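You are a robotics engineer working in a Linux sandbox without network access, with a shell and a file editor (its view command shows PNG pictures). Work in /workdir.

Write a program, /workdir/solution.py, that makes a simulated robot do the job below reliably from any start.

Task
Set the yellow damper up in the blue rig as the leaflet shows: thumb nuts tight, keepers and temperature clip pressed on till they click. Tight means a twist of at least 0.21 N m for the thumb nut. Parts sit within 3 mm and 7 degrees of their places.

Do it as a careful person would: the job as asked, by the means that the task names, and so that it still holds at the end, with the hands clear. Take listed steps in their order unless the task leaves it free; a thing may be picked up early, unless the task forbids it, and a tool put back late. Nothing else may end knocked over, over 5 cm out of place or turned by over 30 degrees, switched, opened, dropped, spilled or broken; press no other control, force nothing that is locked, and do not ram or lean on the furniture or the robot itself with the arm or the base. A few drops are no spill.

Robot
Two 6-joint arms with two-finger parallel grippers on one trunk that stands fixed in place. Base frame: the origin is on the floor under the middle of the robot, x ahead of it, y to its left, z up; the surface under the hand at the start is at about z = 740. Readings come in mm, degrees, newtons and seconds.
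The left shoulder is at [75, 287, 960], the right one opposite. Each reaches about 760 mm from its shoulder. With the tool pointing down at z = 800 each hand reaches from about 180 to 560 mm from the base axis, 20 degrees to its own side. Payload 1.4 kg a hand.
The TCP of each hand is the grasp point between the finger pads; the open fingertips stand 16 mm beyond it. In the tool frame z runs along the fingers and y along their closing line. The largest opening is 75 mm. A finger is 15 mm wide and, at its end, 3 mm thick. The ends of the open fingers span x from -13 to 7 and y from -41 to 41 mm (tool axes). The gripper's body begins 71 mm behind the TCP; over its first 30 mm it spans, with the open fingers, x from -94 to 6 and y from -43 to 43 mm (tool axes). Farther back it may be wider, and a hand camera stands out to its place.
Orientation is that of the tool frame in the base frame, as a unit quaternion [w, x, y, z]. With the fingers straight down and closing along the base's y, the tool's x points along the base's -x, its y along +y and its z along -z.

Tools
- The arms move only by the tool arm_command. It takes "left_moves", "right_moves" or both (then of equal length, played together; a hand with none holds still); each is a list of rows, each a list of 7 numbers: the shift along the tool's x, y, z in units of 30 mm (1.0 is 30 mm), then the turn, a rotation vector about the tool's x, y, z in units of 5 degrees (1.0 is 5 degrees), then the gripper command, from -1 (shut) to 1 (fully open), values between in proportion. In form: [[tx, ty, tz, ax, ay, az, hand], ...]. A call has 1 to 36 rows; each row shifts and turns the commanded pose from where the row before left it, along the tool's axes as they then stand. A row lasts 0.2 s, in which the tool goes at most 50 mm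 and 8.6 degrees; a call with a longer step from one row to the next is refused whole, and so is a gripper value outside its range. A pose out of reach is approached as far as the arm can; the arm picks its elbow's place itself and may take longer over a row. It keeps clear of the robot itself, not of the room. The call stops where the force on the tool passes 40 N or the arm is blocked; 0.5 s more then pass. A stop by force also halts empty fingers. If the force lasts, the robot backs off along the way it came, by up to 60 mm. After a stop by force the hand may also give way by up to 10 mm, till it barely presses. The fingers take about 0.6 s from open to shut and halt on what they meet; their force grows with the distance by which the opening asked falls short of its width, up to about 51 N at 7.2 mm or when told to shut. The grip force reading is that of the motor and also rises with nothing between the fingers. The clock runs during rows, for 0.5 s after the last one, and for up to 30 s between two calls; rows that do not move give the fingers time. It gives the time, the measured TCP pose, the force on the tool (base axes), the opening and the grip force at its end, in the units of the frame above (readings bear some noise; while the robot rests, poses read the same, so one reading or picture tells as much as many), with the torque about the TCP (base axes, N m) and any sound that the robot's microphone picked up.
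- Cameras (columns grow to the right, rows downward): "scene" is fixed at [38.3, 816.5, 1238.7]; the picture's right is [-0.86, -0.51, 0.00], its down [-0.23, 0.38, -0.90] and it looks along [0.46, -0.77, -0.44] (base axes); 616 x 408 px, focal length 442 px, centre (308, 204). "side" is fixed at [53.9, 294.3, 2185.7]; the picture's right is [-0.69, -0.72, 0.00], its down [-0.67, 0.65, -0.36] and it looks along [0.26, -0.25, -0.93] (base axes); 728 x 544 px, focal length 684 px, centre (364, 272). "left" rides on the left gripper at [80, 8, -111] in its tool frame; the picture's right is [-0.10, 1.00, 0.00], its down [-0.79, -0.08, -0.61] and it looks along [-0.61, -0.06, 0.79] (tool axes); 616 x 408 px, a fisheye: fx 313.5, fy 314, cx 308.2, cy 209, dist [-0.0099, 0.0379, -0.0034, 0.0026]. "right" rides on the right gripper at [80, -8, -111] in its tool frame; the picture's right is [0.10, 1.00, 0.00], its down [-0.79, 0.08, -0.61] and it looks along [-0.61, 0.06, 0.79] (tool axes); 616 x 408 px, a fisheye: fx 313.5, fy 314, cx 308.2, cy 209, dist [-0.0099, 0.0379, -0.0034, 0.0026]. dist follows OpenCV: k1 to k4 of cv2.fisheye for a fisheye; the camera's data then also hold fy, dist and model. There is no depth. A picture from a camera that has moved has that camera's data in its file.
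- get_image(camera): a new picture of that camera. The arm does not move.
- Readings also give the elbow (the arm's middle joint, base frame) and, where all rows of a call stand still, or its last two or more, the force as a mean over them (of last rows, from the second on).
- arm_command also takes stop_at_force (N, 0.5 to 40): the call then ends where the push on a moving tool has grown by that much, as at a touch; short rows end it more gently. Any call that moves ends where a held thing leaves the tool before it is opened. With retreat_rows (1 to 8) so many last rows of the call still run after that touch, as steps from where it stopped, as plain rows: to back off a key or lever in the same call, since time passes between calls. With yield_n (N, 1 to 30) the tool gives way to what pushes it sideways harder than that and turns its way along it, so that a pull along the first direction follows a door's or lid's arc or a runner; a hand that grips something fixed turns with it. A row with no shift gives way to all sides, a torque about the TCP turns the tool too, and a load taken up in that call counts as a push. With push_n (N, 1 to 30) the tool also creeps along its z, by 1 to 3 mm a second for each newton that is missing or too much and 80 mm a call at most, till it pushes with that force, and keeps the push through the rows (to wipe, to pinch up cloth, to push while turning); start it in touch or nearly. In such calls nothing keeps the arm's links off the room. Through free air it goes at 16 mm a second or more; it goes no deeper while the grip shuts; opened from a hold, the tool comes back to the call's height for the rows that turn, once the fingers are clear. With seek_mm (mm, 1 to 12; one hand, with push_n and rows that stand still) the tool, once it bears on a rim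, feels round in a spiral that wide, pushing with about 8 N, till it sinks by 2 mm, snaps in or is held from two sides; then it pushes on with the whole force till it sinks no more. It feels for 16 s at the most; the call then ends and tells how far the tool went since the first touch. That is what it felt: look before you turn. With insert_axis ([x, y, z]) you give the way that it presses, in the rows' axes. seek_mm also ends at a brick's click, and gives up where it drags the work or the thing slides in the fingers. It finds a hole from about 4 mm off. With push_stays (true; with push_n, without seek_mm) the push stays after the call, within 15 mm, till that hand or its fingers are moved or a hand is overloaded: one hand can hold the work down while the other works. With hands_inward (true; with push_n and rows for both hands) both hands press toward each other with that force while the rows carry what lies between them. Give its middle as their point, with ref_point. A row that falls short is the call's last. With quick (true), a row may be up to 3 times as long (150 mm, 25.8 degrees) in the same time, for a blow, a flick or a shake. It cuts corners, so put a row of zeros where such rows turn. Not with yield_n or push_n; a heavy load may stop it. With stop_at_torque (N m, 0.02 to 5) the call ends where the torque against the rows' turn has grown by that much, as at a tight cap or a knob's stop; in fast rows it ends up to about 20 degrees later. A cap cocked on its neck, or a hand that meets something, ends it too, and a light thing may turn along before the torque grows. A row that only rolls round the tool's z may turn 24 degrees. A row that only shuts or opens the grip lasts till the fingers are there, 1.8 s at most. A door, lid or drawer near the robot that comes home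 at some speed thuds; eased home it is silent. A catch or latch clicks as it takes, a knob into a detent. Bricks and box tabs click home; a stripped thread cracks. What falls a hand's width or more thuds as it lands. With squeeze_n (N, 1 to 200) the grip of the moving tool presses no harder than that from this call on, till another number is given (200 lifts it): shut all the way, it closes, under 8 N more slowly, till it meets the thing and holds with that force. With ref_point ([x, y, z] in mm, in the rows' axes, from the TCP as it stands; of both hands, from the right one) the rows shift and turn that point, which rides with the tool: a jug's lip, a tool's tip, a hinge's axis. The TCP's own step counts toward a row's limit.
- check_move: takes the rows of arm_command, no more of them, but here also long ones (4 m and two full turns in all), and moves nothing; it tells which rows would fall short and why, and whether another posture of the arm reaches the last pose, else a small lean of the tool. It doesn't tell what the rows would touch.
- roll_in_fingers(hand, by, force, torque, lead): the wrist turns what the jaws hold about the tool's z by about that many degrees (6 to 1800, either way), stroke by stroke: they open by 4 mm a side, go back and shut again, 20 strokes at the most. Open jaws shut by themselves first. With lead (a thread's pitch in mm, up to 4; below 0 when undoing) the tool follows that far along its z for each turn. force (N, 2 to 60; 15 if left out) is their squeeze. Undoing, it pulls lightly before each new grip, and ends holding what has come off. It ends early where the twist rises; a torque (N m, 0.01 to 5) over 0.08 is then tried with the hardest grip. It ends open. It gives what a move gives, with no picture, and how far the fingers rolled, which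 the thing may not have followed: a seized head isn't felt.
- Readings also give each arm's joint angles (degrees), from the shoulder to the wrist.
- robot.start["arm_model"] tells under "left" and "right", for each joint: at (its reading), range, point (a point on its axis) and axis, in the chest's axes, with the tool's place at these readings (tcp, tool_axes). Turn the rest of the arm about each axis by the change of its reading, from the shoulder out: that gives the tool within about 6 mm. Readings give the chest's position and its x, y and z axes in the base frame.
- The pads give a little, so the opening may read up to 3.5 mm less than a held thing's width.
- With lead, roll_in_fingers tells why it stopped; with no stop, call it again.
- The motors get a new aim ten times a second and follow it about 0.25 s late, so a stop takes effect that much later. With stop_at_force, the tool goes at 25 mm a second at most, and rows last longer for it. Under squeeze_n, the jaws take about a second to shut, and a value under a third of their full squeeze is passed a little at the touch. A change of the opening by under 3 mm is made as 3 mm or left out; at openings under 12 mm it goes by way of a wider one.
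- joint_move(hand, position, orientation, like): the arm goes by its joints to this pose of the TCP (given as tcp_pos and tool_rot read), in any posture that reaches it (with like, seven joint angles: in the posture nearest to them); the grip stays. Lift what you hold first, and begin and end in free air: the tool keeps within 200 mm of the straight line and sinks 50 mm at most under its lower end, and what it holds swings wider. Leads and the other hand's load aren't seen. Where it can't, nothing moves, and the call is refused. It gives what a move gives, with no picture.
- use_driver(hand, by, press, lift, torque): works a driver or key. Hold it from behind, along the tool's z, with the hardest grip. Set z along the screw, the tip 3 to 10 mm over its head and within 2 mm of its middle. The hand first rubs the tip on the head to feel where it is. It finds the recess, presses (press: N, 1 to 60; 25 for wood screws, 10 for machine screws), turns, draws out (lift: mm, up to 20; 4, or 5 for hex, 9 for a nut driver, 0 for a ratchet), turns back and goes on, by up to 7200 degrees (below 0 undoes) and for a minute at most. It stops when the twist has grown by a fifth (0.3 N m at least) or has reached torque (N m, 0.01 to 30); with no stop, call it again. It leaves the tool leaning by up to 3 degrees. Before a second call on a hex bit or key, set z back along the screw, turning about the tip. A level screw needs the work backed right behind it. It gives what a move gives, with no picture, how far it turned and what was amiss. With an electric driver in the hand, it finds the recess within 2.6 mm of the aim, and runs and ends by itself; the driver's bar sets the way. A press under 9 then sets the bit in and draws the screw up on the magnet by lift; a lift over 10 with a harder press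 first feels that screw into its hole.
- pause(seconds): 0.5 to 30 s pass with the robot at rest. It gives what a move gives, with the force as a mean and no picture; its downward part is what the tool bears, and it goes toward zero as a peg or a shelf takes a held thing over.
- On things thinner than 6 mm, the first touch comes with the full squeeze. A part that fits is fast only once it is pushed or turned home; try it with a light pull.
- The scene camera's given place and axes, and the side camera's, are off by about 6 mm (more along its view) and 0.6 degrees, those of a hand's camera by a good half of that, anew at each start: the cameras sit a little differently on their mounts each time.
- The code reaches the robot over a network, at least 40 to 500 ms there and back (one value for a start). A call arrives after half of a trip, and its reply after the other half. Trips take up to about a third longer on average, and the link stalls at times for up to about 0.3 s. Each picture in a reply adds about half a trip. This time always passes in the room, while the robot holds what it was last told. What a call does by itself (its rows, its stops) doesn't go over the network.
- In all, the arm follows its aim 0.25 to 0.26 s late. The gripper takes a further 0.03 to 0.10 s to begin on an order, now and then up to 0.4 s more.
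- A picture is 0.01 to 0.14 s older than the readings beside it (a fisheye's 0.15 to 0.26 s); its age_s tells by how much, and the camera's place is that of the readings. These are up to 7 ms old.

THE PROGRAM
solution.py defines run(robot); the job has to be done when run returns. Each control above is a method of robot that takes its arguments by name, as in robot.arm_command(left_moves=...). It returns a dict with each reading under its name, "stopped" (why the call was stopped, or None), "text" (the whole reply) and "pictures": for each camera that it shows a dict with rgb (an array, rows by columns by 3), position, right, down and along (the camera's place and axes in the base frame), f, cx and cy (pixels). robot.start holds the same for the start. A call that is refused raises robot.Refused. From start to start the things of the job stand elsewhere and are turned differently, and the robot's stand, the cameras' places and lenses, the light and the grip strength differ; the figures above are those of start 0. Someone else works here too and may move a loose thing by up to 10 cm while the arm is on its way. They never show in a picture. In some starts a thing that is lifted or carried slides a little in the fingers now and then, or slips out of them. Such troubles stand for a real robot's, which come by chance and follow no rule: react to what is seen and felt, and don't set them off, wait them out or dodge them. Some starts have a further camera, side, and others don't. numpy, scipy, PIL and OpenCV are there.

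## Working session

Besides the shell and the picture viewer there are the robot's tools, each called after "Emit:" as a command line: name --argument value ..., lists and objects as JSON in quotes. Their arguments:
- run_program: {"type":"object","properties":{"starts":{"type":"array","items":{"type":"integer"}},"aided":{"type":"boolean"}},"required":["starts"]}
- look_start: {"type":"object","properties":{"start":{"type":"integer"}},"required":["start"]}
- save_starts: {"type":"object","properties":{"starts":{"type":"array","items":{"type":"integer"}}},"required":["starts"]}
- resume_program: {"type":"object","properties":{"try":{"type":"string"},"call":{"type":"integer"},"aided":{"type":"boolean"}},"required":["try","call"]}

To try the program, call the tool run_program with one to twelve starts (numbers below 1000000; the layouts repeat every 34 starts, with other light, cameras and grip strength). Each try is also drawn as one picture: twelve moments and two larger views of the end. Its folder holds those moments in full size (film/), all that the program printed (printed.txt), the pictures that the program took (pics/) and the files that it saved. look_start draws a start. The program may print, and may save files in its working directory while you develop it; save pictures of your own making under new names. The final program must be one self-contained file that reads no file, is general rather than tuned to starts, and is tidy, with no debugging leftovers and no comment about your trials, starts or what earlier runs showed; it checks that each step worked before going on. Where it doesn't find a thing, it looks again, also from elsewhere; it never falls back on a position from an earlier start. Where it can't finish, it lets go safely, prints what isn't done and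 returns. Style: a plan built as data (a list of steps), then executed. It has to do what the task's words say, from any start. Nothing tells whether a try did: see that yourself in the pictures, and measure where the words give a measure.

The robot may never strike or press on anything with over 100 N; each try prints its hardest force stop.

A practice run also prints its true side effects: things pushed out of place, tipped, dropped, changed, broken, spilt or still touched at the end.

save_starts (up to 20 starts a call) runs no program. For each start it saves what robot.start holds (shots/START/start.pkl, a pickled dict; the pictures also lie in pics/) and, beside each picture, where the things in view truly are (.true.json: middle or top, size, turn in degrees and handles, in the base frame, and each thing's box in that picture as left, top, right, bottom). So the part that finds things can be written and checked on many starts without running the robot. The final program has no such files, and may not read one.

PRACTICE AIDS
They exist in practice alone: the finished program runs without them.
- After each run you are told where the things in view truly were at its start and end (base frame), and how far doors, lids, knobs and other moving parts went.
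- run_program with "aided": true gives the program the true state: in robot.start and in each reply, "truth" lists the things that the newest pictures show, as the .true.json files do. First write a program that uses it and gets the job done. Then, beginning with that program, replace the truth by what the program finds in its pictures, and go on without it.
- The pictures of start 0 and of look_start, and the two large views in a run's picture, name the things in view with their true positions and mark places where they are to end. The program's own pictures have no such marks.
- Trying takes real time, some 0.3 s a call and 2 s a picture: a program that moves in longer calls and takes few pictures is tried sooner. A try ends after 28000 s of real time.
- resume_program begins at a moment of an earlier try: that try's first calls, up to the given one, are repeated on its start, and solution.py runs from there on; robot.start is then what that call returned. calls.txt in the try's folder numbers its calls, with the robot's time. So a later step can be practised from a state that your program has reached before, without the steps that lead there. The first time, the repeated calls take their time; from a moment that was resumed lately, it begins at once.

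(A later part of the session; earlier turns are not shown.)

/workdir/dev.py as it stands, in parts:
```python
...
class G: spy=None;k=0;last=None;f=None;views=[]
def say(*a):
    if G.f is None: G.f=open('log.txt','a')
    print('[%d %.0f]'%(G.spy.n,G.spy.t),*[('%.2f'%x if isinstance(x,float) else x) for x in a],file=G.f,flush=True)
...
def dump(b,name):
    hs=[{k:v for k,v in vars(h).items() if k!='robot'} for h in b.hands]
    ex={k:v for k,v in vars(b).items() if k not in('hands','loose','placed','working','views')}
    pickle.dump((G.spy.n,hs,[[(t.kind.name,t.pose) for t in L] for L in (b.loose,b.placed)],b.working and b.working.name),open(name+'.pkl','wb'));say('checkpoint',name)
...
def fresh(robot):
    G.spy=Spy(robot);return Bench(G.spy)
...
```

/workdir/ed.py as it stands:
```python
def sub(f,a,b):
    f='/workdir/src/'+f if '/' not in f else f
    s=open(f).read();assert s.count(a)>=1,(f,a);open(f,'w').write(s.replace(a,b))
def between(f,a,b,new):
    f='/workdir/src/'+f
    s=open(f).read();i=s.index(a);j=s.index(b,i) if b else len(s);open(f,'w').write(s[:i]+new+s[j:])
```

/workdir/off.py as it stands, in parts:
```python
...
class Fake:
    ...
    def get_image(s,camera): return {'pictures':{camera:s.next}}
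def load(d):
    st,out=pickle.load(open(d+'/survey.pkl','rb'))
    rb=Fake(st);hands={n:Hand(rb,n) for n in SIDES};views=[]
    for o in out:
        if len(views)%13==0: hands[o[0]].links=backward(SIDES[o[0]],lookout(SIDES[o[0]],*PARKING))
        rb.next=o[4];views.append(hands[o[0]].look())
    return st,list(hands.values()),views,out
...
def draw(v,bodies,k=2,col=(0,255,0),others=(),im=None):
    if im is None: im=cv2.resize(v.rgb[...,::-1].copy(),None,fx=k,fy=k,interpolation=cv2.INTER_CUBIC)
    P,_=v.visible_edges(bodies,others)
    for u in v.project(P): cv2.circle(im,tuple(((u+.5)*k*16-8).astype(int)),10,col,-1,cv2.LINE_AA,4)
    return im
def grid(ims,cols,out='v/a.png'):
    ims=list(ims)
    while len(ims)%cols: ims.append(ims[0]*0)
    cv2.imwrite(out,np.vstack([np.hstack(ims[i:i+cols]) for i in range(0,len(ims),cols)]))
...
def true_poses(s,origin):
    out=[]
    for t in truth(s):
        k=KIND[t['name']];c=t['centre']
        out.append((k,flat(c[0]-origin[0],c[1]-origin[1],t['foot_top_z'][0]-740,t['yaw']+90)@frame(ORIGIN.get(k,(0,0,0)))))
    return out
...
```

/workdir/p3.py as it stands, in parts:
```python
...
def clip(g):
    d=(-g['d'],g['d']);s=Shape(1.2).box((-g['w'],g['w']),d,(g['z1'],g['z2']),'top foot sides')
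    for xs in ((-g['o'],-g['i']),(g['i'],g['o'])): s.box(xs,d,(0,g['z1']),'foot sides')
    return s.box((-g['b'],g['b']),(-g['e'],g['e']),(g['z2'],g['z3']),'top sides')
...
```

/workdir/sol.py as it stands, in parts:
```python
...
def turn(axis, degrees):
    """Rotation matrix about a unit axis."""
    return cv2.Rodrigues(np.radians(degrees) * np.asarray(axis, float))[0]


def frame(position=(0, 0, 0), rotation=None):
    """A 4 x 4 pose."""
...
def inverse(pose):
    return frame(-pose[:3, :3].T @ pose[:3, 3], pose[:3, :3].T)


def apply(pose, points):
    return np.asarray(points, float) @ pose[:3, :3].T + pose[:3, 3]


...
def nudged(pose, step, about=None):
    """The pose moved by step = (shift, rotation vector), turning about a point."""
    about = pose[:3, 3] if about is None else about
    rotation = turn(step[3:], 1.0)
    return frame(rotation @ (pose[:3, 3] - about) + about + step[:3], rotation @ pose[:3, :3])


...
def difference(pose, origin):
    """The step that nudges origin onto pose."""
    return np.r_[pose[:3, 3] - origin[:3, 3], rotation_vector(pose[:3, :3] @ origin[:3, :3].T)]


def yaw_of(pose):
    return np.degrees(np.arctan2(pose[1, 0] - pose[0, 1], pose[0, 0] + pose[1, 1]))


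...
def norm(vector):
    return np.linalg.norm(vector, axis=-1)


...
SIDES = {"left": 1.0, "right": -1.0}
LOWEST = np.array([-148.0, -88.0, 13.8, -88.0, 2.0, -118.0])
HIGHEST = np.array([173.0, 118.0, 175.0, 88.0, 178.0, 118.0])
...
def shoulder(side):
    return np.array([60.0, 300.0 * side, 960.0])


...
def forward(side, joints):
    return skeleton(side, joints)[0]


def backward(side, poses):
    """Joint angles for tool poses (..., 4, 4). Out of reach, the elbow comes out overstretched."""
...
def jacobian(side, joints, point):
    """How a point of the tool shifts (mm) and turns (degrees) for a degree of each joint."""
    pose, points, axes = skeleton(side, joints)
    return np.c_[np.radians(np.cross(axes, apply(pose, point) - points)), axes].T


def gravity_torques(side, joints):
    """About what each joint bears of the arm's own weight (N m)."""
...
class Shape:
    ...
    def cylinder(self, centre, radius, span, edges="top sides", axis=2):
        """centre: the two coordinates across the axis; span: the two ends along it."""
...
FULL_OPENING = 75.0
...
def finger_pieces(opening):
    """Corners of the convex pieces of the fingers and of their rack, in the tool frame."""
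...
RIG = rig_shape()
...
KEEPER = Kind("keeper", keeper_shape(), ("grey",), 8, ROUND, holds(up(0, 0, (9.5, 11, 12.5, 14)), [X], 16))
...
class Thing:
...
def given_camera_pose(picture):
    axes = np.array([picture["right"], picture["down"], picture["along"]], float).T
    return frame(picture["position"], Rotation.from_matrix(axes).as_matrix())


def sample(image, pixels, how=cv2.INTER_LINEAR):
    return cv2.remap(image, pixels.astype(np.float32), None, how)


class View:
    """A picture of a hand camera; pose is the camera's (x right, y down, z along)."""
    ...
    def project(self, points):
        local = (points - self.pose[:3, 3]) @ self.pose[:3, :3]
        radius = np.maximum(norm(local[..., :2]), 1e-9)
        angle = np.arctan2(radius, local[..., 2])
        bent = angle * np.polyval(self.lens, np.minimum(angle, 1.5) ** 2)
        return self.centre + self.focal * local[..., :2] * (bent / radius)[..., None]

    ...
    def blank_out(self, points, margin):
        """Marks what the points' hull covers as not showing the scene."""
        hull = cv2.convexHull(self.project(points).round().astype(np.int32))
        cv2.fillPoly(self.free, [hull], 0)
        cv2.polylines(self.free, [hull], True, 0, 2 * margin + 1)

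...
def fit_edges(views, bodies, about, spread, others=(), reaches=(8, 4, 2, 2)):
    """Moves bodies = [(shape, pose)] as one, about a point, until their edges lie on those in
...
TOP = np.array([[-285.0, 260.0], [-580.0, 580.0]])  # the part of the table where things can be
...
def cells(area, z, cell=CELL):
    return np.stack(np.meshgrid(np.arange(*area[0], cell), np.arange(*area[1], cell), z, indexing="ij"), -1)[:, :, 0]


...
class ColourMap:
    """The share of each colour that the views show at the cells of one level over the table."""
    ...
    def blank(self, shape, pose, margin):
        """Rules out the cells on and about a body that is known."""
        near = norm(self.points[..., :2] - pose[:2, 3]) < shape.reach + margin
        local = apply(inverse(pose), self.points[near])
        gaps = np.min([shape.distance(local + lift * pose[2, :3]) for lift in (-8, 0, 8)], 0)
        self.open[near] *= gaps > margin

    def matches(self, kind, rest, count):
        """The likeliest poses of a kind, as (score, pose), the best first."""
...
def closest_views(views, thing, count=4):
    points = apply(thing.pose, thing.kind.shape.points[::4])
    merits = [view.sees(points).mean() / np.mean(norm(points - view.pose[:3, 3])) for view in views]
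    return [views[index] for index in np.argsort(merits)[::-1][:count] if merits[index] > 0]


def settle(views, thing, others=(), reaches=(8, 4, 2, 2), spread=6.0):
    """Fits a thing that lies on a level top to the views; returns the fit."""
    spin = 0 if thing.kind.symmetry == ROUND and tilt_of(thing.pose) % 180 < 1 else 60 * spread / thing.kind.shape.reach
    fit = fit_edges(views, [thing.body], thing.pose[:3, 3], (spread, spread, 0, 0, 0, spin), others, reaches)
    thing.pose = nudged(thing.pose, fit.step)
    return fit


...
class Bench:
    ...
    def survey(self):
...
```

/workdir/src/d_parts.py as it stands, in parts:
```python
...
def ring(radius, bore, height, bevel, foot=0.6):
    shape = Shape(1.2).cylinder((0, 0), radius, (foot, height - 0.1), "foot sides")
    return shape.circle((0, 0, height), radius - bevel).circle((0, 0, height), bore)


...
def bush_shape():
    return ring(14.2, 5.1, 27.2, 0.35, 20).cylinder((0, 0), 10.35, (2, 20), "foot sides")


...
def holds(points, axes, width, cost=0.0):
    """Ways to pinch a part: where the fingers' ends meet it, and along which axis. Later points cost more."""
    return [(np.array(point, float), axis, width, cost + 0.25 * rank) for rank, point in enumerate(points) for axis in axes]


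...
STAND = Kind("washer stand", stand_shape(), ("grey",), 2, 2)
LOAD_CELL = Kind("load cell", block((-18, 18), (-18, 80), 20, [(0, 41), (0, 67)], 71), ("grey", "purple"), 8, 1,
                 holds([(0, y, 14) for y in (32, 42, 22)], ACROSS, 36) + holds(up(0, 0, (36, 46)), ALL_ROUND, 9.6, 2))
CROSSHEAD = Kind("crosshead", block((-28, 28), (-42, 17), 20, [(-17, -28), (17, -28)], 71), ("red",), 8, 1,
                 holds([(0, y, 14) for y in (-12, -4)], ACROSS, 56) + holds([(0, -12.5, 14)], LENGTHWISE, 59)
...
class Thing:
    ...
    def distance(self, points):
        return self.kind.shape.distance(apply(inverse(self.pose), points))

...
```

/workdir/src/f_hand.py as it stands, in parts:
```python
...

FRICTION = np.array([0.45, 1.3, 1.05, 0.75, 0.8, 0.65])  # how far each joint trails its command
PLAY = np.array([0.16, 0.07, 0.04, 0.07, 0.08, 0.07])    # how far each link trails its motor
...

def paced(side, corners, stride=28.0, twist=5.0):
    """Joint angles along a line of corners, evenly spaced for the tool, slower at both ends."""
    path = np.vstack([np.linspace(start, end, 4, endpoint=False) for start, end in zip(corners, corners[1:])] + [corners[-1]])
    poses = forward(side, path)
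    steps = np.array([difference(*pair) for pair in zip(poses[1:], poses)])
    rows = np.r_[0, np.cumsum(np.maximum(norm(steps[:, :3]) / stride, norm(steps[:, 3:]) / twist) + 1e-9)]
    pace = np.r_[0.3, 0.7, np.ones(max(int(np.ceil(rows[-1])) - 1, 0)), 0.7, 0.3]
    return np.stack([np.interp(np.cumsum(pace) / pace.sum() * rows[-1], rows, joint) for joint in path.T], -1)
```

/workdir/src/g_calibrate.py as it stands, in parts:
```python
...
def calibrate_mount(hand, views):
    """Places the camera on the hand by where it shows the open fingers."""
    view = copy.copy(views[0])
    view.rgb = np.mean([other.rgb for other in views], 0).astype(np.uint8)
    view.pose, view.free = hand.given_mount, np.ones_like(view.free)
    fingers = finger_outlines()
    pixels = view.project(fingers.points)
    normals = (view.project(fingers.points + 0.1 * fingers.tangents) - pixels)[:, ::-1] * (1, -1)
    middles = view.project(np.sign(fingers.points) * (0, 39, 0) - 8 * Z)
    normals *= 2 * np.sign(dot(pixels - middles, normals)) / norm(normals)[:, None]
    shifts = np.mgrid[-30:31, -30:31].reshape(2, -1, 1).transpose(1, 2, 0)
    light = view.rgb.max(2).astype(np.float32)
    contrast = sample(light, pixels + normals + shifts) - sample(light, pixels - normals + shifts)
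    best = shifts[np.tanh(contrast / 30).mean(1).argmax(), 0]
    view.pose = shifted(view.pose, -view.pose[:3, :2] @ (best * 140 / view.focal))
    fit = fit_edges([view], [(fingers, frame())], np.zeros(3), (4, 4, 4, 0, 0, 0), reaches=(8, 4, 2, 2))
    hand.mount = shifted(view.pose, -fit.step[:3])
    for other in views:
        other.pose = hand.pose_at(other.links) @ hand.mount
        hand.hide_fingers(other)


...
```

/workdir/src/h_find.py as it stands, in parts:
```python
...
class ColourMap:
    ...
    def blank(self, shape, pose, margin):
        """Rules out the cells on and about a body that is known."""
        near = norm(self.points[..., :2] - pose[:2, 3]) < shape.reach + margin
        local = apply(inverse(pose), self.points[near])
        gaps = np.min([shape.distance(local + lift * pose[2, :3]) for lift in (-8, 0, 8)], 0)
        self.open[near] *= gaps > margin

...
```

```bash
cd /workdir
cat > e1.py <<'E'
from ed import *
between('f_hand.py','FRICTION =','def paced','''STIFFNESS = np.radians([80, 80, 80, 10, 10, 10])         # N m for a degree by which a joint trails its command
FRICTION = np.array([0.38, 0.5, 0.5, 0.7, 0.74, 0.64])   # how far each joint trails when it bears nothing
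RUBBING = np.array([0, 0.08, 0.08, 0, 0, 0])             # and how much farther for each N m
PLAY = np.array([0.16, 0.07, 0.04, 0.07, 0.08, 0.07])    # how far each link trails its motor
JERK = np.array([0.05, 0.25, 0.45, 0.05, 0.05, 0.05])    # the least that each joint moves by
SHOULDER = np.eye(6)[1]
MOST_ROWS = 36


class Hand:
    """An arm with its gripper and camera. Poses are true ones, as far as they are calibrated;
    joint angles are as the motors read them."""

    def __init__(self, robot, name):
        self.robot, self.name, self.side = robot, name, SIDES[name]
        self.base, self.offsets, self.sag = frame(), np.zeros(6), np.zeros(6)
        self.links = self.wood = None
        self.take_readings(robot.start)
        self.mount = inverse(forward(self.side, self.joints)) @ given_camera_pose(robot.start["pictures"][name])
        self.aim, self.aim_is_known, self.drag = self.joints, False, np.zeros(6)
        self.load, self.touching = np.zeros(6), False
        self.opening = FULL_OPENING

    def take_readings(self, reply):
        joints = np.delete(reply[self.name + "_joint angles"], 2)
        miss = reply[self.name + "_tcp_pos"] - forward(self.side, joints)[:3, 3]
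        self.joints = joints + np.linalg.pinv(jacobian(self.side, joints, np.zeros(3))[:3]) @ miss
        self.links = np.clip(self.joints if self.links is None else self.links, self.joints - PLAY, self.joints + PLAY)
        self.force = np.array(reply[self.name + "_ft_force"], float)
        self.torque = np.array(reply[self.name + "_wrist_torque"], float)
        self.width = reply[self.name + "_grip_width"]
        self.reply = reply

    def pose_at(self, links):
        return self.base @ forward(self.side, links + self.offsets + self.sag * gravity_torques(self.side, links))

    def joints_for(self, poses):
        joints = backward(self.side, inverse(self.base) @ poses) - self.offsets
        return joints - self.sag * gravity_torques(self.side, joints)

    @property
    def pose(self):
        return self.pose_at(self.links)

    def friction(self, joints):
        return FRICTION + RUBBING * np.abs(gravity_torques(self.side, joints))

    def look(self):
        self.take_readings(self.robot.pause(seconds=0.5))
        view = View(self.robot.get_image(camera=self.name)["pictures"][self.name], self.pose @ self.mount)
        view.hand, view.links = self, self.links
        self.hide_fingers(view)
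        return view

    def hide_fingers(self, view):
        view.free[4:-4, 4:-4] = 1
        for piece in finger_pieces(self.width):
            view.blank_out(apply(view.pose @ inverse(self.mount), piece), 2)

    def fix_aim(self):
        """Gives an absolute command, so that the relative rows start from a known one."""
        if not self.aim_is_known:
            pose = forward(self.side, self.joints)
            x, y, z, w = Rotation.from_matrix(pose[:3, :3]).as_quat()
            self.aim, self.drag = self.joints, np.zeros(6)
            self.take_readings(self.robot.joint_move(
                hand=self.name, position=pose[:3, 3].tolist(), orientation=[w, x, y, z],
                like=np.insert(self.joints, 2, 0).tolist()))
            self.aim_is_known = True

    def command(self, aims, hold=0, **options):
        """Plays commanded joint angles, one set a row. Returns why it stopped early, or None."""
        poses, rows = forward(self.side, np.vstack([self.aim, *aims] + [aims[-1]] * hold)), []
        for start, end in zip(poses, poses[1:]):
            step = difference(inverse(start) @ end, frame())
            count = int(max(norm(step[:3]) / 48, norm(step[3:]) / 8.3)) + 1
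            for done in range(count):
                shift = turn(step[3:], -done / count) @ step[:3]
                rows.append(np.r_[shift / count / 30, step[3:] / count / 5, 2 * self.opening / FULL_OPENING - 1].tolist())
        for first in range(0, len(rows), MOST_ROWS):
            moves = {self.name + "_moves": rows[first:first + MOST_ROWS]}
            self.take_readings(self.robot.arm_command(**moves, **options))
            if self.reply["stopped"]:
                self.aim, self.aim_is_known, self.drag = self.joints, False, np.zeros(6)
                return self.reply["stopped"]
        self.aim = aims[-1]
        return None

    def follow(self, path, hold=0, touching=False, **options):
        """Moves through joint angles, one set a row, leading each joint by its friction and load.
        touching: the hand may end up bearing on something."""
        if not self.touching:
            self.load = np.clip(self.aim - self.joints - self.drag * self.friction(self.joints), -6, 6)
        self.touching, aims = touching, []
        for previous, joints in zip([self.joints, *path], path):
            self.drag = np.clip(self.drag + 8 * (joints - previous), -1, 1)
            aims.append(np.clip(joints + self.load + self.drag * self.friction(joints), LOWEST + 1, HIGHEST - 1))
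        return self.command(aims, hold, **options)

    def swing(self, joints, hold=0):
        """Goes to joint angles, all joints in step."""
        return self.follow(paced(self.side, [self.joints, joints]), hold)

    def slide(self, pose, stride=4.0, hold=0, **options):
        """Goes straight to a pose, stride mm a row."""
        start = self.pose
        step = difference(pose, start)
        count = int(max(norm(step[:3]), 2 * norm(step[3:])) / stride) + 1
        path = self.joints_for(np.array([nudged(start, step * done / count) for done in range(count + 1)]))
        return self.follow(path[1:] + self.joints - path[0], hold, **options)

    def set_grip(self, opening, hold=0, **options):
        self.opening = opening
        return self.command([self.aim], hold, **options)

    def home_in(self, pose, point, tolerance, tries=6):
        """Brings a point of the tool to where it is at pose, the last bit by the joints that move finely.
        tolerance: along and about the three axes."""
        weights = 1 / np.array(tolerance)
        for _ in range(tries):
            miss = weights * difference(pose @ frame(point), self.pose @ frame(point))
            if np.abs(miss).max() < 1:
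                return True
            slopes = weights[:, None] * jacobian(self.side, self.joints, point)
            choices = []
            for moving in np.array([(1, *pair, 1, 1, 1) for pair in itertools.product((0, 1), repeat=2)]):
                step = np.linalg.solve((slopes * moving).T @ (slopes * moving) + np.eye(6), (slopes * moving).T @ miss)
                choices.append((norm(miss - slopes @ step) ** 2 + norm(slopes * JERK * moving).sum() ** 2 / 8, step))
            step = min(choices, key=lambda choice: choice[0])[1]
            step = np.where(np.abs(step) > 0.03, step, 0)
            slack_taken = np.sign(step) * PLAY - (self.joints - self.links) * (step != 0)
            self.follow([self.joints + step + slack_taken], 2)
        return False

    def dip_line(self, point):
        """How a point of the tool moves for each mm that the shoulder lowers it, and the degrees that takes."""
        slope = self.base[:3, :3] @ jacobian(self.side, self.joints, point)[:3, 1]
        return slope / -slope[2], 1 / -slope[2]

    def dip(self, point, z):
        """Lowers a point of the tool toward the height z by the shoulder alone, since the elbow moves in
        jerks. It presses with a few newtons on what it meets. Returns the height reached."""
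        def height():
            return apply(self.pose, point)[2]

        step = SHOULDER * self.dip_line(point)[1]
        self.follow(self.joints + np.linspace(0, height() - z, 5)[1:, None] * step, 2, touching=True)
        if height() > z + 2:
            self.command([self.aim + min(height() - z, 6) * step], 2)
        return height()

    def lead_for(self, force, point, torque=(0, 0, 0)):
        """By how much the command has to lead the joints for a point of the tool to exert a force and a torque."""
        slopes = jacobian(self.side, self.joints, point)
        return (np.degrees(slopes[:3]).T @ force / 1000 + slopes[3:].T @ torque) / STIFFNESS

    def relax(self, hold=1):
        """Commands the joints to where they are, so that the hand neither bears nor presses."""
        self.fix_aim()
        self.load, self.drag, self.touching = np.zeros(6), np.zeros(6), True
        self.command(np.linspace(self.aim, self.joints, 3)[1:], hold)


''')
sub('g_calibrate.py','view.pose, view.free = hand.given_mount,','view.pose, view.free = hand.mount,')
sub('d_parts.py','ring(14.2, 5.1, 27.2, 0.35, 20).cylinder((0, 0), 10.35, (2, 20), "foot sides")','ring(14.2, 5.1, 27.2, 0.35, 20).cylinder((0, 0), 10.35, (2, 20), "foot sides")')
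sub('d_parts.py','("grey", "purple"), 8, 1,\n                 holds([(0, y, 14)','("grey", "purple"), 18, 1,\n                 holds([(0, y, 14)')
sub('d_parts.py','("red",), 8, 1,','("red",), 18, 1,')
sub('h_find.py','''        gaps = np.min([shape.distance(local + lift * pose[2, :3]) for lift in (-8, 0, 8)], 0)''','''        gaps = np.min([shape.distance(local + (z - self.points[0, 0, 2]) * pose[2, :3]) for z in (2, 10, 18)], 0)''')
E
python e1.py; cat > solution.py <<'E'
import sys; sys.path.insert(0,'/workdir')
from ex import *
def run(robot):
    b=fresh(robot);raw=[]
    look=Hand.look
    def lk(s):
        v=look(s);raw.append((s.name,s.joints,s.drag.copy(),v.rgb));return v
    Hand.look=lk
    b.survey();dump(b,'c0')
    st={k:v for k,v in robot.start.items() if k!='pictures'};st['pictures']={n:{k:v for k,v in robot.start['pictures'][n].items() if k!='rgb'} for n in SIDES}
    pickle.dump((st,raw,G.spy.truth),open('raw.pkl','wb'));say([t.kind.name for t in b.loose],len(b.loose))
E
./build.sh
```

```text
(no output)
```

Emit:
run_program --starts '[0,12,24,30,5,32]' --aided true

```text
start 0: the program ran to its end; ended at 162 s after 84 calls; force stops 0; side effects: none; picture: runs/020_start0/film.png
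truly, at the start (base frame, mm): load cell middle [594.0, 312.0, 775.0], turned -65.0 degrees; crosshead block middle [373.0, -368.0, 775.0], turned 142.0 degrees; test damper middle [298.0, -68.0, 758.0], turned -89.0 degrees; eye spacer middle [378.0, 448.0, 746.0], turned 140.0 degrees; eye bush middle [646.0, 138.0, 753.0], turned 30.0 degrees; eye washer middle [413.0, 335.0, 760.0], turned -57.0 degrees; load weight middle [560.0, -331.0, 747.0], turned 106.0 degrees; eye spacer middle [398.0, -213.0, 746.0], turned -94.0 degrees; eye bush middle [413.0, -89.0, 753.0], turned -24.0 degrees; eye washer middle [446.0, 285.0, 760.0], turned -57.0 degrees; load weight middle [468.0, -519.0, 747.0], turned 161.0 degrees; stroke sensor middle [350.0, -67.0, 748.0], turned -88.0 degrees; load saddle middle [723.0, -280.0, 762.0], turned 171.0 degrees; thumb nut middle [474.0, 434.0, 748.0], turned 126.0 degrees; sensor keeper middle [339.0, 119.0, 747.0], turned -66.0 degrees; thumb nut middle [629.0, -270.0, 748.0], turned 53.0 degrees
truly, at the end (base frame, mm): load cell middle [594.0, 312.0, 775.0], turned -65.0 degrees; crosshead block middle [373.0, -368.0, 775.0], turned 142.0 degrees; test damper middle [298.0, -68.0, 758.0], turned -89.0 degrees; eye spacer middle [378.0, 448.0, 746.0], turned 140.0 degrees; eye bush middle [646.0, 138.0, 753.0], turned 30.0 degrees; eye washer middle [413.0, 335.0, 760.0], turned -57.0 degrees; load weight middle [560.0, -331.0, 747.0], turned 106.0 degrees; eye spacer middle [398.0, -213.0, 746.0], turned -94.0 degrees; eye bush middle [413.0, -89.0, 753.0], turned -24.0 degrees; eye washer middle [446.0, 285.0, 760.0], turned -57.0 degrees; load weight middle [468.0, -519.0, 747.0], turned 161.0 degrees; stroke sensor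 middle [350.0, -67.0, 748.0], turned -88.0 degrees; load saddle middle [723.0, -280.0, 762.0], turned 171.0 degrees; thumb nut middle [474.0, 434.0, 748.0], turned 126.0 degrees; sensor keeper middle [339.0, 119.0, 747.0], turned -66.0 degrees; thumb nut middle [629.0, -270.0, 748.0], turned 53.0 degrees

start 12: the program ran to its end; ended at 179 s after 84 calls; force stops 0; side effects: none; picture: runs/020_start12/film.png
truly, at the start (base frame, mm): load cell middle [701.0, 452.0, 775.0], turned -147.0 degrees; crosshead block middle [781.0, -282.0, 775.0], turned -41.0 degrees; test damper middle [385.0, 137.0, 758.0], turned 75.0 degrees; eye spacer middle [739.0, 308.0, 746.0], turned -110.0 degrees; eye bush middle [446.0, 318.0, 753.0], turned 57.0 degrees; eye washer middle [549.0, 433.0, 760.0], turned -110.0 degrees; load weight middle [410.0, -317.0, 747.0], turned 117.0 degrees; eye spacer middle [493.0, -148.0, 746.0], turned 4.0 degrees; eye bush middle [425.0, -193.0, 753.0], turned 126.0 degrees; eye washer middle [529.0, 376.0, 760.0], turned -110.0 degrees; load weight middle [554.0, -264.0, 747.0], turned -150.0 degrees; stroke sensor middle [466.0, 80.0, 748.0], turned -92.0 degrees; load saddle middle [384.0, -76.0, 762.0], turned 112.0 degrees; thumb nut middle [512.0, 228.0, 748.0], turned -42.0 degrees; sensor keeper middle [397.0, 318.0, 747.0], turned -57.0 degrees; thumb nut middle [477.0, -81.0, 748.0], turned 153.0 degrees
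truly, at the end (base frame, mm): load cell middle [701.0, 452.0, 775.0], turned -147.0 degrees; crosshead block middle [781.0, -282.0, 775.0], turned -41.0 degrees; test damper middle [385.0, 137.0, 758.0], turned 75.0 degrees; eye spacer middle [739.0, 308.0, 746.0], turned -110.0 degrees; eye bush middle [446.0, 318.0, 753.0], turned 57.0 degrees; eye washer middle [549.0, 433.0, 760.0], turned -110.0 degrees; load weight middle [410.0, -317.0, 747.0], turned 117.0 degrees; eye spacer middle [493.0, -148.0, 746.0], turned 4.0 degrees; eye bush middle [425.0, -193.0, 753.0], turned 126.0 degrees; eye washer middle [529.0, 376.0, 760.0], turned -110.0 degrees; load weight middle [554.0, -264.0, 747.0], turned -150.0 degrees; stroke sensor middle [466.0, 80.0, 748.0], turned -92.0 degrees; load saddle middle [384.0, -76.0, 762.0], turned 112.0 degrees; thumb nut middle [512.0, 228.0, 748.0], turned -42.0 degrees; sensor keeper middle [397.0, 318.0, 747.0], turned -57.0 degrees; thumb nut middle [477.0, -81.0, 748.0], turned 153.0 degrees

start 24: the program ran to its end; ended at 155 s after 84 calls; force stops 0; side effects: none; picture: runs/020_start24/film.png
truly, at the start (base frame, mm): load cell middle [295.0, 498.0, 775.0], turned 72.0 degrees; crosshead block middle [678.0, -283.0, 775.0], turned 0.0 degrees; test damper middle [269.0, 48.0, 758.0], turned 90.0 degrees; eye spacer middle [409.0, 105.0, 746.0], turned 159.0 degrees; eye bush middle [473.0, 403.0, 753.0], turned 97.0 degrees; eye washer middle [389.0, 454.0, 760.0], turned -93.0 degrees; load weight middle [271.0, -351.0, 747.0], turned -80.0 degrees; eye spacer middle [332.0, -183.0, 746.0], turned 102.0 degrees; eye bush middle [633.0, 4.0, 753.0], turned -10.0 degrees; eye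 washer middle [386.0, 394.0, 760.0], turned -93.0 degrees; load weight middle [423.0, -208.0, 747.0], turned 76.0 degrees; stroke sensor middle [339.0, 11.0, 748.0], turned -103.0 degrees; load saddle middle [633.0, -184.0, 762.0], turned 22.0 degrees; thumb nut middle [314.0, 346.0, 748.0], turned -123.0 degrees; sensor keeper middle [587.0, 323.0, 747.0], turned -26.0 degrees; thumb nut middle [452.0, -303.0, 748.0], turned 27.0 degrees
truly, at the end (base frame, mm): load cell middle [295.0, 498.0, 775.0], turned 72.0 degrees; crosshead block middle [678.0, -283.0, 775.0], turned 0.0 degrees; test damper middle [269.0, 48.0, 758.0], turned 90.0 degrees; eye spacer middle [409.0, 105.0, 746.0], turned 159.0 degrees; eye bush middle [473.0, 403.0, 753.0], turned 97.0 degrees; eye washer middle [389.0, 454.0, 760.0], turned -93.0 degrees; load weight middle [271.0, -351.0, 747.0], turned -80.0 degrees; eye spacer middle [332.0, -183.0, 746.0], turned 102.0 degrees; eye bush middle [633.0, 4.0, 753.0], turned -10.0 degrees; eye washer middle [386.0, 394.0, 760.0], turned -93.0 degrees; load weight middle [423.0, -208.0, 747.0], turned 76.0 degrees; stroke sensor middle [339.0, 11.0, 748.0], turned -103.0 degrees; load saddle middle [633.0, -184.0, 762.0], turned 22.0 degrees; thumb nut middle [314.0, 346.0, 748.0], turned -123.0 degrees; sensor keeper middle [587.0, 323.0, 747.0], turned -26.0 degrees; thumb nut middle [452.0, -303.0, 748.0], turned 27.0 degrees

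start 30: the program ran to its end; ended at 165 s after 84 calls; force stops 0; side effects: none; picture: runs/020_start30/film.png
truly, at the start (base frame, mm): load cell middle [438.0, 557.0, 775.0], turned -4.0 degrees; crosshead block middle [719.0, -159.0, 775.0], turned 123.0 degrees; test damper middle [272.0, 210.0, 758.0], turned -91.0 degrees; eye spacer middle [205.0, 120.0, 746.0], turned -37.0 degrees; eye bush middle [351.0, 592.0, 753.0], turned -80.0 degrees; eye washer middle [357.0, 485.0, 760.0], turned -74.0 degrees; load weight middle [421.0, -226.0, 747.0], turned 180.0 degrees; eye spacer middle [542.0, 12.0, 746.0], turned -12.0 degrees; eye bush middle [406.0, -299.0, 753.0], turned 86.0 degrees; eye washer middle [373.0, 427.0, 760.0], turned -74.0 degrees; load weight middle [304.0, -294.0, 747.0], turned 77.0 degrees; stroke sensor middle [321.0, 108.0, 748.0], turned -88.0 degrees; load saddle middle [264.0, -71.0, 762.0], turned 59.0 degrees; thumb nut middle [338.0, 286.0, 748.0], turned 28.0 degrees; sensor keeper middle [468.0, 401.0, 747.0], turned 70.0 degrees; thumb nut middle [680.0, -280.0, 748.0], turned -136.0 degrees
truly, at the end (base frame, mm): load cell middle [438.0, 557.0, 775.0], turned -4.0 degrees; crosshead block middle [719.0, -159.0, 775.0], turned 123.0 degrees; test damper middle [272.0, 210.0, 758.0], turned -91.0 degrees; eye spacer middle [205.0, 120.0, 746.0], turned -37.0 degrees; eye bush middle [351.0, 592.0, 753.0], turned -80.0 degrees; eye washer middle [357.0, 485.0, 760.0], turned -74.0 degrees; load weight middle [421.0, -226.0, 747.0], turned 180.0 degrees; eye spacer middle [542.0, 12.0, 746.0], turned -12.0 degrees; eye bush middle [406.0, -299.0, 753.0], turned 86.0 degrees; eye washer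 middle [373.0, 427.0, 760.0], turned -74.0 degrees; load weight middle [304.0, -294.0, 747.0], turned 77.0 degrees; stroke sensor middle [321.0, 108.0, 748.0], turned -88.0 degrees; load saddle middle [264.0, -71.0, 762.0], turned 59.0 degrees; thumb nut middle [338.0, 286.0, 748.0], turned 28.0 degrees; sensor keeper middle [468.0, 401.0, 747.0], turned 70.0 degrees; thumb nut middle [680.0, -280.0, 748.0], turned -136.0 degrees

start 5: the program ran to its end; ended at 159 s after 84 calls; force stops 0; side effects: none; picture: runs/020_start5/film.png
truly, at the start (base frame, mm): load cell middle [722.0, 308.0, 775.0], turned -149.0 degrees; crosshead block middle [327.0, -314.0, 775.0], turned -56.0 degrees; test damper middle [312.0, -5.0, 758.0], turned -96.0 degrees; eye spacer middle [327.0, 318.0, 746.0], turned 74.0 degrees; eye bush middle [647.0, 75.0, 753.0], turned 164.0 degrees; eye washer middle [421.0, 330.0, 760.0], turned -90.0 degrees; load weight middle [467.0, -537.0, 747.0], turned 97.0 degrees; eye spacer middle [418.0, -405.0, 746.0], turned -67.0 degrees; eye bush middle [288.0, -198.0, 753.0], turned 138.0 degrees; eye washer middle [422.0, 270.0, 760.0], turned -90.0 degrees; load weight middle [606.0, -457.0, 747.0], turned -43.0 degrees; stroke sensor middle [399.0, -56.0, 748.0], turned -89.0 degrees; load saddle middle [438.0, -318.0, 762.0], turned -117.0 degrees; thumb nut middle [497.0, 340.0, 748.0], turned 148.0 degrees; sensor keeper middle [279.0, 176.0, 747.0], turned 65.0 degrees; thumb nut middle [247.0, -88.0, 748.0], turned 175.0 degrees
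truly, at the end (base frame, mm): load cell middle [722.0, 308.0, 775.0], turned -149.0 degrees; crosshead block middle [327.0, -314.0, 775.0], turned -56.0 degrees; test damper middle [312.0, -5.0, 758.0], turned -96.0 degrees; eye spacer middle [327.0, 318.0, 746.0], turned 74.0 degrees; eye bush middle [647.0, 75.0, 753.0], turned 164.0 degrees; eye washer middle [421.0, 330.0, 760.0], turned -90.0 degrees; load weight middle [467.0, -537.0, 747.0], turned 97.0 degrees; eye spacer middle [418.0, -405.0, 746.0], turned -67.0 degrees; eye bush middle [288.0, -198.0, 753.0], turned 138.0 degrees; eye washer middle [422.0, 270.0, 760.0], turned -90.0 degrees; load weight middle [606.0, -457.0, 747.0], turned -43.0 degrees; stroke sensor middle [399.0, -56.0, 748.0], turned -89.0 degrees; load saddle middle [438.0, -318.0, 762.0], turned -117.0 degrees; thumb nut middle [497.0, 340.0, 748.0], turned 148.0 degrees; sensor keeper middle [279.0, 176.0, 747.0], turned 65.0 degrees; thumb nut middle [247.0, -88.0, 748.0], turned 175.0 degrees

start 32: the program ran to its end; ended at 156 s after 84 calls; force stops 0; side effects: none; picture: runs/020_start32/film.png
truly, at the start (base frame, mm): load cell middle [545.0, 522.0, 775.0], turned -86.0 degrees; crosshead block middle [628.0, -176.0, 775.0], turned 22.0 degrees; test damper middle [328.0, 50.0, 758.0], turned -93.0 degrees; eye spacer middle [265.0, -20.0, 746.0], turned -151.0 degrees; eye bush middle [346.0, 487.0, 753.0], turned 64.0 degrees; eye washer middle [458.0, 451.0, 760.0], turned -86.0 degrees; load weight middle [284.0, -315.0, 747.0], turned 31.0 degrees; eye spacer middle [470.0, -334.0, 746.0], turned 23.0 degrees; eye bush middle [531.0, -310.0, 753.0], turned 168.0 degrees;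 eye washer middle [462.0, 391.0, 760.0], turned -86.0 degrees; load weight middle [760.0, -219.0, 747.0], turned 176.0 degrees; stroke sensor middle [393.0, 118.0, 748.0], turned 92.0 degrees; load saddle middle [454.0, -230.0, 762.0], turned -164.0 degrees; thumb nut middle [568.0, 376.0, 748.0], turned -9.0 degrees; sensor keeper middle [569.0, 420.0, 747.0], turned 56.0 degrees; thumb nut middle [515.0, -241.0, 748.0], turned 70.0 degrees
truly, at the end (base frame, mm): load cell middle [545.0, 522.0, 775.0], turned -86.0 degrees; crosshead block middle [628.0, -176.0, 775.0], turned 22.0 degrees; test damper middle [328.0, 50.0, 758.0], turned -93.0 degrees; eye spacer middle [265.0, -20.0, 746.0], turned -151.0 degrees; eye bush middle [346.0, 487.0, 753.0], turned 64.0 degrees; eye washer middle [458.0, 451.0, 760.0], turned -86.0 degrees; load weight middle [284.0, -315.0, 747.0], turned 31.0 degrees; eye spacer middle [470.0, -334.0, 746.0], turned 23.0 degrees; eye bush middle [531.0, -310.0, 753.0], turned 168.0 degrees; eye washer middle [462.0, 391.0, 760.0], turned -86.0 degrees; load weight middle [760.0, -219.0, 747.0], turned 176.0 degrees; stroke sensor middle [393.0, 118.0, 748.0], turned 92.0 degrees; load saddle middle [454.0, -230.0, 762.0], turned -164.0 degrees; thumb nut middle [568.0, 376.0, 748.0], turned -9.0 degrees; sensor keeper middle [569.0, 420.0, 747.0], turned 56.0 degrees; thumb nut middle [515.0, -241.0, 748.0], turned 70.0 degrees
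```

```bash
cd /workdir && for d in runs/020*; do echo $d; cut -c1-60 $d/log.txt | head -1; tail -1 $d/log.txt | rev | cut -c1-4 | rev; done; cat > lp.py <<'E'
from off import *
KINDS={k.name:k for k in vars(sol).values() if isinstance(k,Kind)}
def loadraw(d):
    d=glob.glob('runs/'+d)[0];st,raw,T=pickle.load(open(d+'/raw.pkl','rb'));rb=Fake(st);hands={n:Hand(rb,n) for n in SIDES};views=[];prev={}
    for name,q,drag,rgb in raw:
        h=hands[name];h.joints=q;h.links=q-sol.PLAY*np.sign(drag)*(np.abs(drag)>.5);p=dict(st['pictures'][name],rgb=rgb)
        v=View(p,h.pose@h.mount);v.hand,v.links=h,h.links;v.q=q;v.drag=drag;h.hide_fingers(v);views.append(v)
    return list(hands.values()),views
def loadc(d):
    hands,views=loadraw(d);_,hs,L,w=pickle.load(open(glob.glob('runs/'+d)[0]+'/c0.pkl','rb'))
    for h,x in zip(hands,hs):
        for k in('base','offsets','sag','mount','wood'): setattr(h,k,x[k])
    for v in views: v.pose=v.hand.pose_at(v.links)@v.hand.mount;v.hand.hide_fingers(v)
    return hands,views,[Thing(KINDS[k],p) for k,p in L[0]]
def mosaic(views,z=8,cell=1.0,area=TOP):
    P=cells(area,z,cell);best=np.zeros(P.shape[:2]);im=np.zeros(P.shape[:2]+(3,),np.uint8)
    for v in views:
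        px=v.project(P);t=v.pose[:3,3]-P;w=t[...,2]/norm(t)**3*sample(v.free,px,cv2.INTER_NEAREST)
        m=w>best;im[m]=sample(v.rgb,px)[m];best[m]=w[m]
    return np.ascontiguousarray(im[::-1,::-1,::-1])
E
cat > t5.py <<'E'
from lp import *
for d in sorted(glob.glob('runs/020*')):
    hands,views,loose=loadc(d[5:]);s=int(d.split('start')[1]);T=true_poses(s,(0,0));NAME={'thumb nut':'nut'}
    o=-np.mean([apply(h.base,shoulder(h.side))[:2]-shoulder(h.side)[:2] for h in hands],0)
    E=[]
    for t in loose:
        tr=[difference(t.pose,p) for k,p in T if k==NAME.get(t.kind.name,t.kind.name)]
        if tr:
            e=min(tr,key=lambda e:norm(e[:2]+o))
            if norm(e[:2]+o)<30: E.append((t.kind.name,e[:2]))
            elif t.kind is not KEEPER: print('WRONG',t.kind.name,t.pose[:2,3])
    o=np.median([e for _,e in E],0);print(s,'origin',-o,'rms',np.sqrt(np.mean([(e-o)**2 for _,e in E],0)),[(k,(e-o).round(1).tolist()) for k,e in E if norm(e-o)>1.5])
    S=[]
    for v in views:
        f=fit_edges([v],[(RIG,frame())],v.pose[:3,3],(2,2,2,.5,.5,.5),[t.body for t in loose],(4,2,2))
        if f.count>300 and f.support>.4: S.append(f.step)
    print('   view residual rms',np.sqrt(np.mean(np.array(S)**2,0)),len(S))
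E
OMP_NUM_THREADS=1 python t5.py
```

```text
runs/020_start0
[84 162] calibrated 22 53.30 [ 0.19  0.   -0.    0.16  0.06 
runs/020_start12
[84 179] calibrated 24 60.70 [-0.21 -0.21  0.01 -0.14  0.45 
runs/020_start24
[84 155] calibrated 22 116.65 [-0.2  -0.   -0.03  0.23 -0.11
runs/020_start30
[84 165] calibrated 21 41.14 [-0.21  0.   -0.01  0.07 -0.02 
runs/020_start32
[84 156] calibrated 21 44.04 [-0.01 -0.01 -0.   -0.19  0.09 
runs/020_start5
[84 159] calibrated 22 62.90 [-0.    0.21  0.    0.05  0.1  
0 origin [514.91 -22.17] rms [0.51 0.36] []
   view residual rms [0.37 0.44 0.46 0.05 0.08 0.05] 20
12 origin [614.93  77.65] rms [0.32 0.43] []
   view residual rms [0.4  0.41 0.57 0.07 0.08 0.07] 20
24 origin [515.07  77.78] rms [2.92 3.66] [('crosshead', [11.1, 14.1])]
   view residual rms [0.61 0.49 0.63 0.11 0.11 0.07] 19
30 origin [465.32 127.61] rms [0.47 0.3 ] []
   view residual rms [0.35 0.55 0.52 0.1  0.07 0.06] 17
32 origin [514.92  77.57] rms [5.86 2.33] [('crosshead', [23.4, 9.0])]
   view residual rms [0.45 0.34 0.57 0.07 0.07 0.05] 18
5 origin [514.95 -22.32] rms [0.39 0.5 ] []
   view residual rms [0.37 0.48 0.53 0.07 0.09 0.06] 20bash: rev: command not found
bash: rev: command not found
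bash: rev: command not found
bash: rev: command not found
bash: rev: command not found
bash: rev: command not found
bash: rev: command not found
bash: rev: command not found
bash: rev: command not found
bash: rev: command not found
bash: rev: command not found
bash: rev: command not found
```

```bash
cd /workdir && for d in runs/020*; do grep -o "\] [0-9]*$" $d/log.txt; done; cat > t2.py <<'E'
from lp import *
ims=[]
for d in ['020_start24','020_start32','020_start12','020_start30']:
    hands,views,loose=loadc(d)
    m=ColourMap(views,TOP,18);m.blank(RIG,frame(),0)
    for t in loose:
        if t.kind is not CROSSHEAD: m.blank(BEHIND_LEAFLET if t.kind is LEAFLET else t.kind.shape,t.pose,3)
    for score,pose in m.matches(CROSSHEAD,UPRIGHT,5):
        th=Thing(CROSSHEAD,pose);vs=closest_views(views,th);f=settle(vs,th);print(d,'%.2f'%score,th.pose[:2,3],'%.0f'%yaw_of(th.pose),'%.2f'%f.support,f.count,f.step)
    th=next(t for t in loose if t.kind is CROSSHEAD)
    for v in closest_views(views,th):
        im=draw(v,[th.body],3);c=(v.project(apply(th.pose,(0,-12,30)))*3).astype(int);im=cv2.copyMakeBorder(im,150,150,150,150,0);ims.append(im[c[1]:c[1]+300,c[0]:c[0]+300])
grid(ims,4)
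E
OMP_NUM_THREADS=1 python t2.py
```

```text
] 20
] 20
] 19
] 19
] 20
] 20
020_start24 0.69 [ 147.86 -349.76] -2 0.18 1484 [-1.14 -0.26 -0.    0.    0.   -1.72]
020_start24 0.68 [ 147.1  -372.16] -179 0.19 1451 [-2.96  2.29 -0.    0.    0.   -3.67]
020_start24 0.66 [ 161.53 -346.69] -0 0.31 1497 [-5.47  2.81 -0.    0.   -0.   -0.17]
020_start24 0.65 [ 161.56 -372.49] -180 0.30 1464 [-6.5  -0.03 -0.   -0.   -0.   -4.76]
020_start24 0.64 [ 155.52 -358.65] -84 0.20 1467 [-5.97  2.82  0.   -0.   -0.    3.54]
020_start32 0.62 [ 117.18 -267.49] -158 0.40 1497 [-2.97 -2.1   0.    0.   -0.   -2.36]
020_start32 0.62 [ 107.83 -244.25] 22 0.41 1478 [-3.   -2.04  0.    0.   -0.    2.52]
020_start32 0.59 [ 102.91 -270.06] -158 0.24 1495 [ 0.76  1.33  0.    0.    0.   -2.19]
020_start32 0.59 [  95.29 -249.54] 21 0.27 1474 [ 2.45 -1.32 -0.    0.    0.    1.67]
020_start32 0.58 [ 124.9  -249.26] -68 0.55 1497 [-1.7   0.08  0.    0.    0.   -0.04]
020_start12 0.55 [ 157.18 -351.81] 49 0.61 1387 [-2.43 -0.07 -0.    0.    0.   -0.08]
020_start12 0.54 [ 175.33 -349.64] -42 0.41 1364 [-1.53  2.64 -0.   -0.   -0.   -3.58]
020_start12 0.54 [ 158.54 -367.92] 138 0.37 1393 [-1.81  3.11 -0.   -0.   -0.    2.02]
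020_start12 0.54 [ 175.75 -368.29] -131 0.42 1200 [-1.89  0.73 -0.   -0.   -0.    4.75]
020_start12 0.49 [ 163.34 -381.98] -134 0.21 1386 [ 5.34  2.38  0.    0.   -0.   11.65]
020_start30 0.66 [ 215.61 -295.68] 88 0.10 1430 [-2.9  -2.21 -0.    0.    0.    0.87]
020_start30 0.65 [ 242.76 -296.9 ] -84 0.12 1480 [-0.72 -3.43 -0.   -0.   -0.    3.99]
020_start30 0.65 [ 243.15 -308.56] -147 0.23 1288 [-0.85 -4.21 -0.   -0.   -0.   -0.78]
020_start30 0.65 [ 229.66 -287.62] 34 0.21 1461 [ 0.51 -3.34 -0.   -0.    0.   -4.93]
020_start30 0.63 [ 231.49 -280.81] -10 0.10 1476 [-3.62  0.87  0.   -0.   -0.   -0.24]Traceback (most recent call last):
  File "/workdir/t2.py", line 10, in <module>
    th=next(t for t in loose if t.kind is CROSSHEAD)
StopIteration
```

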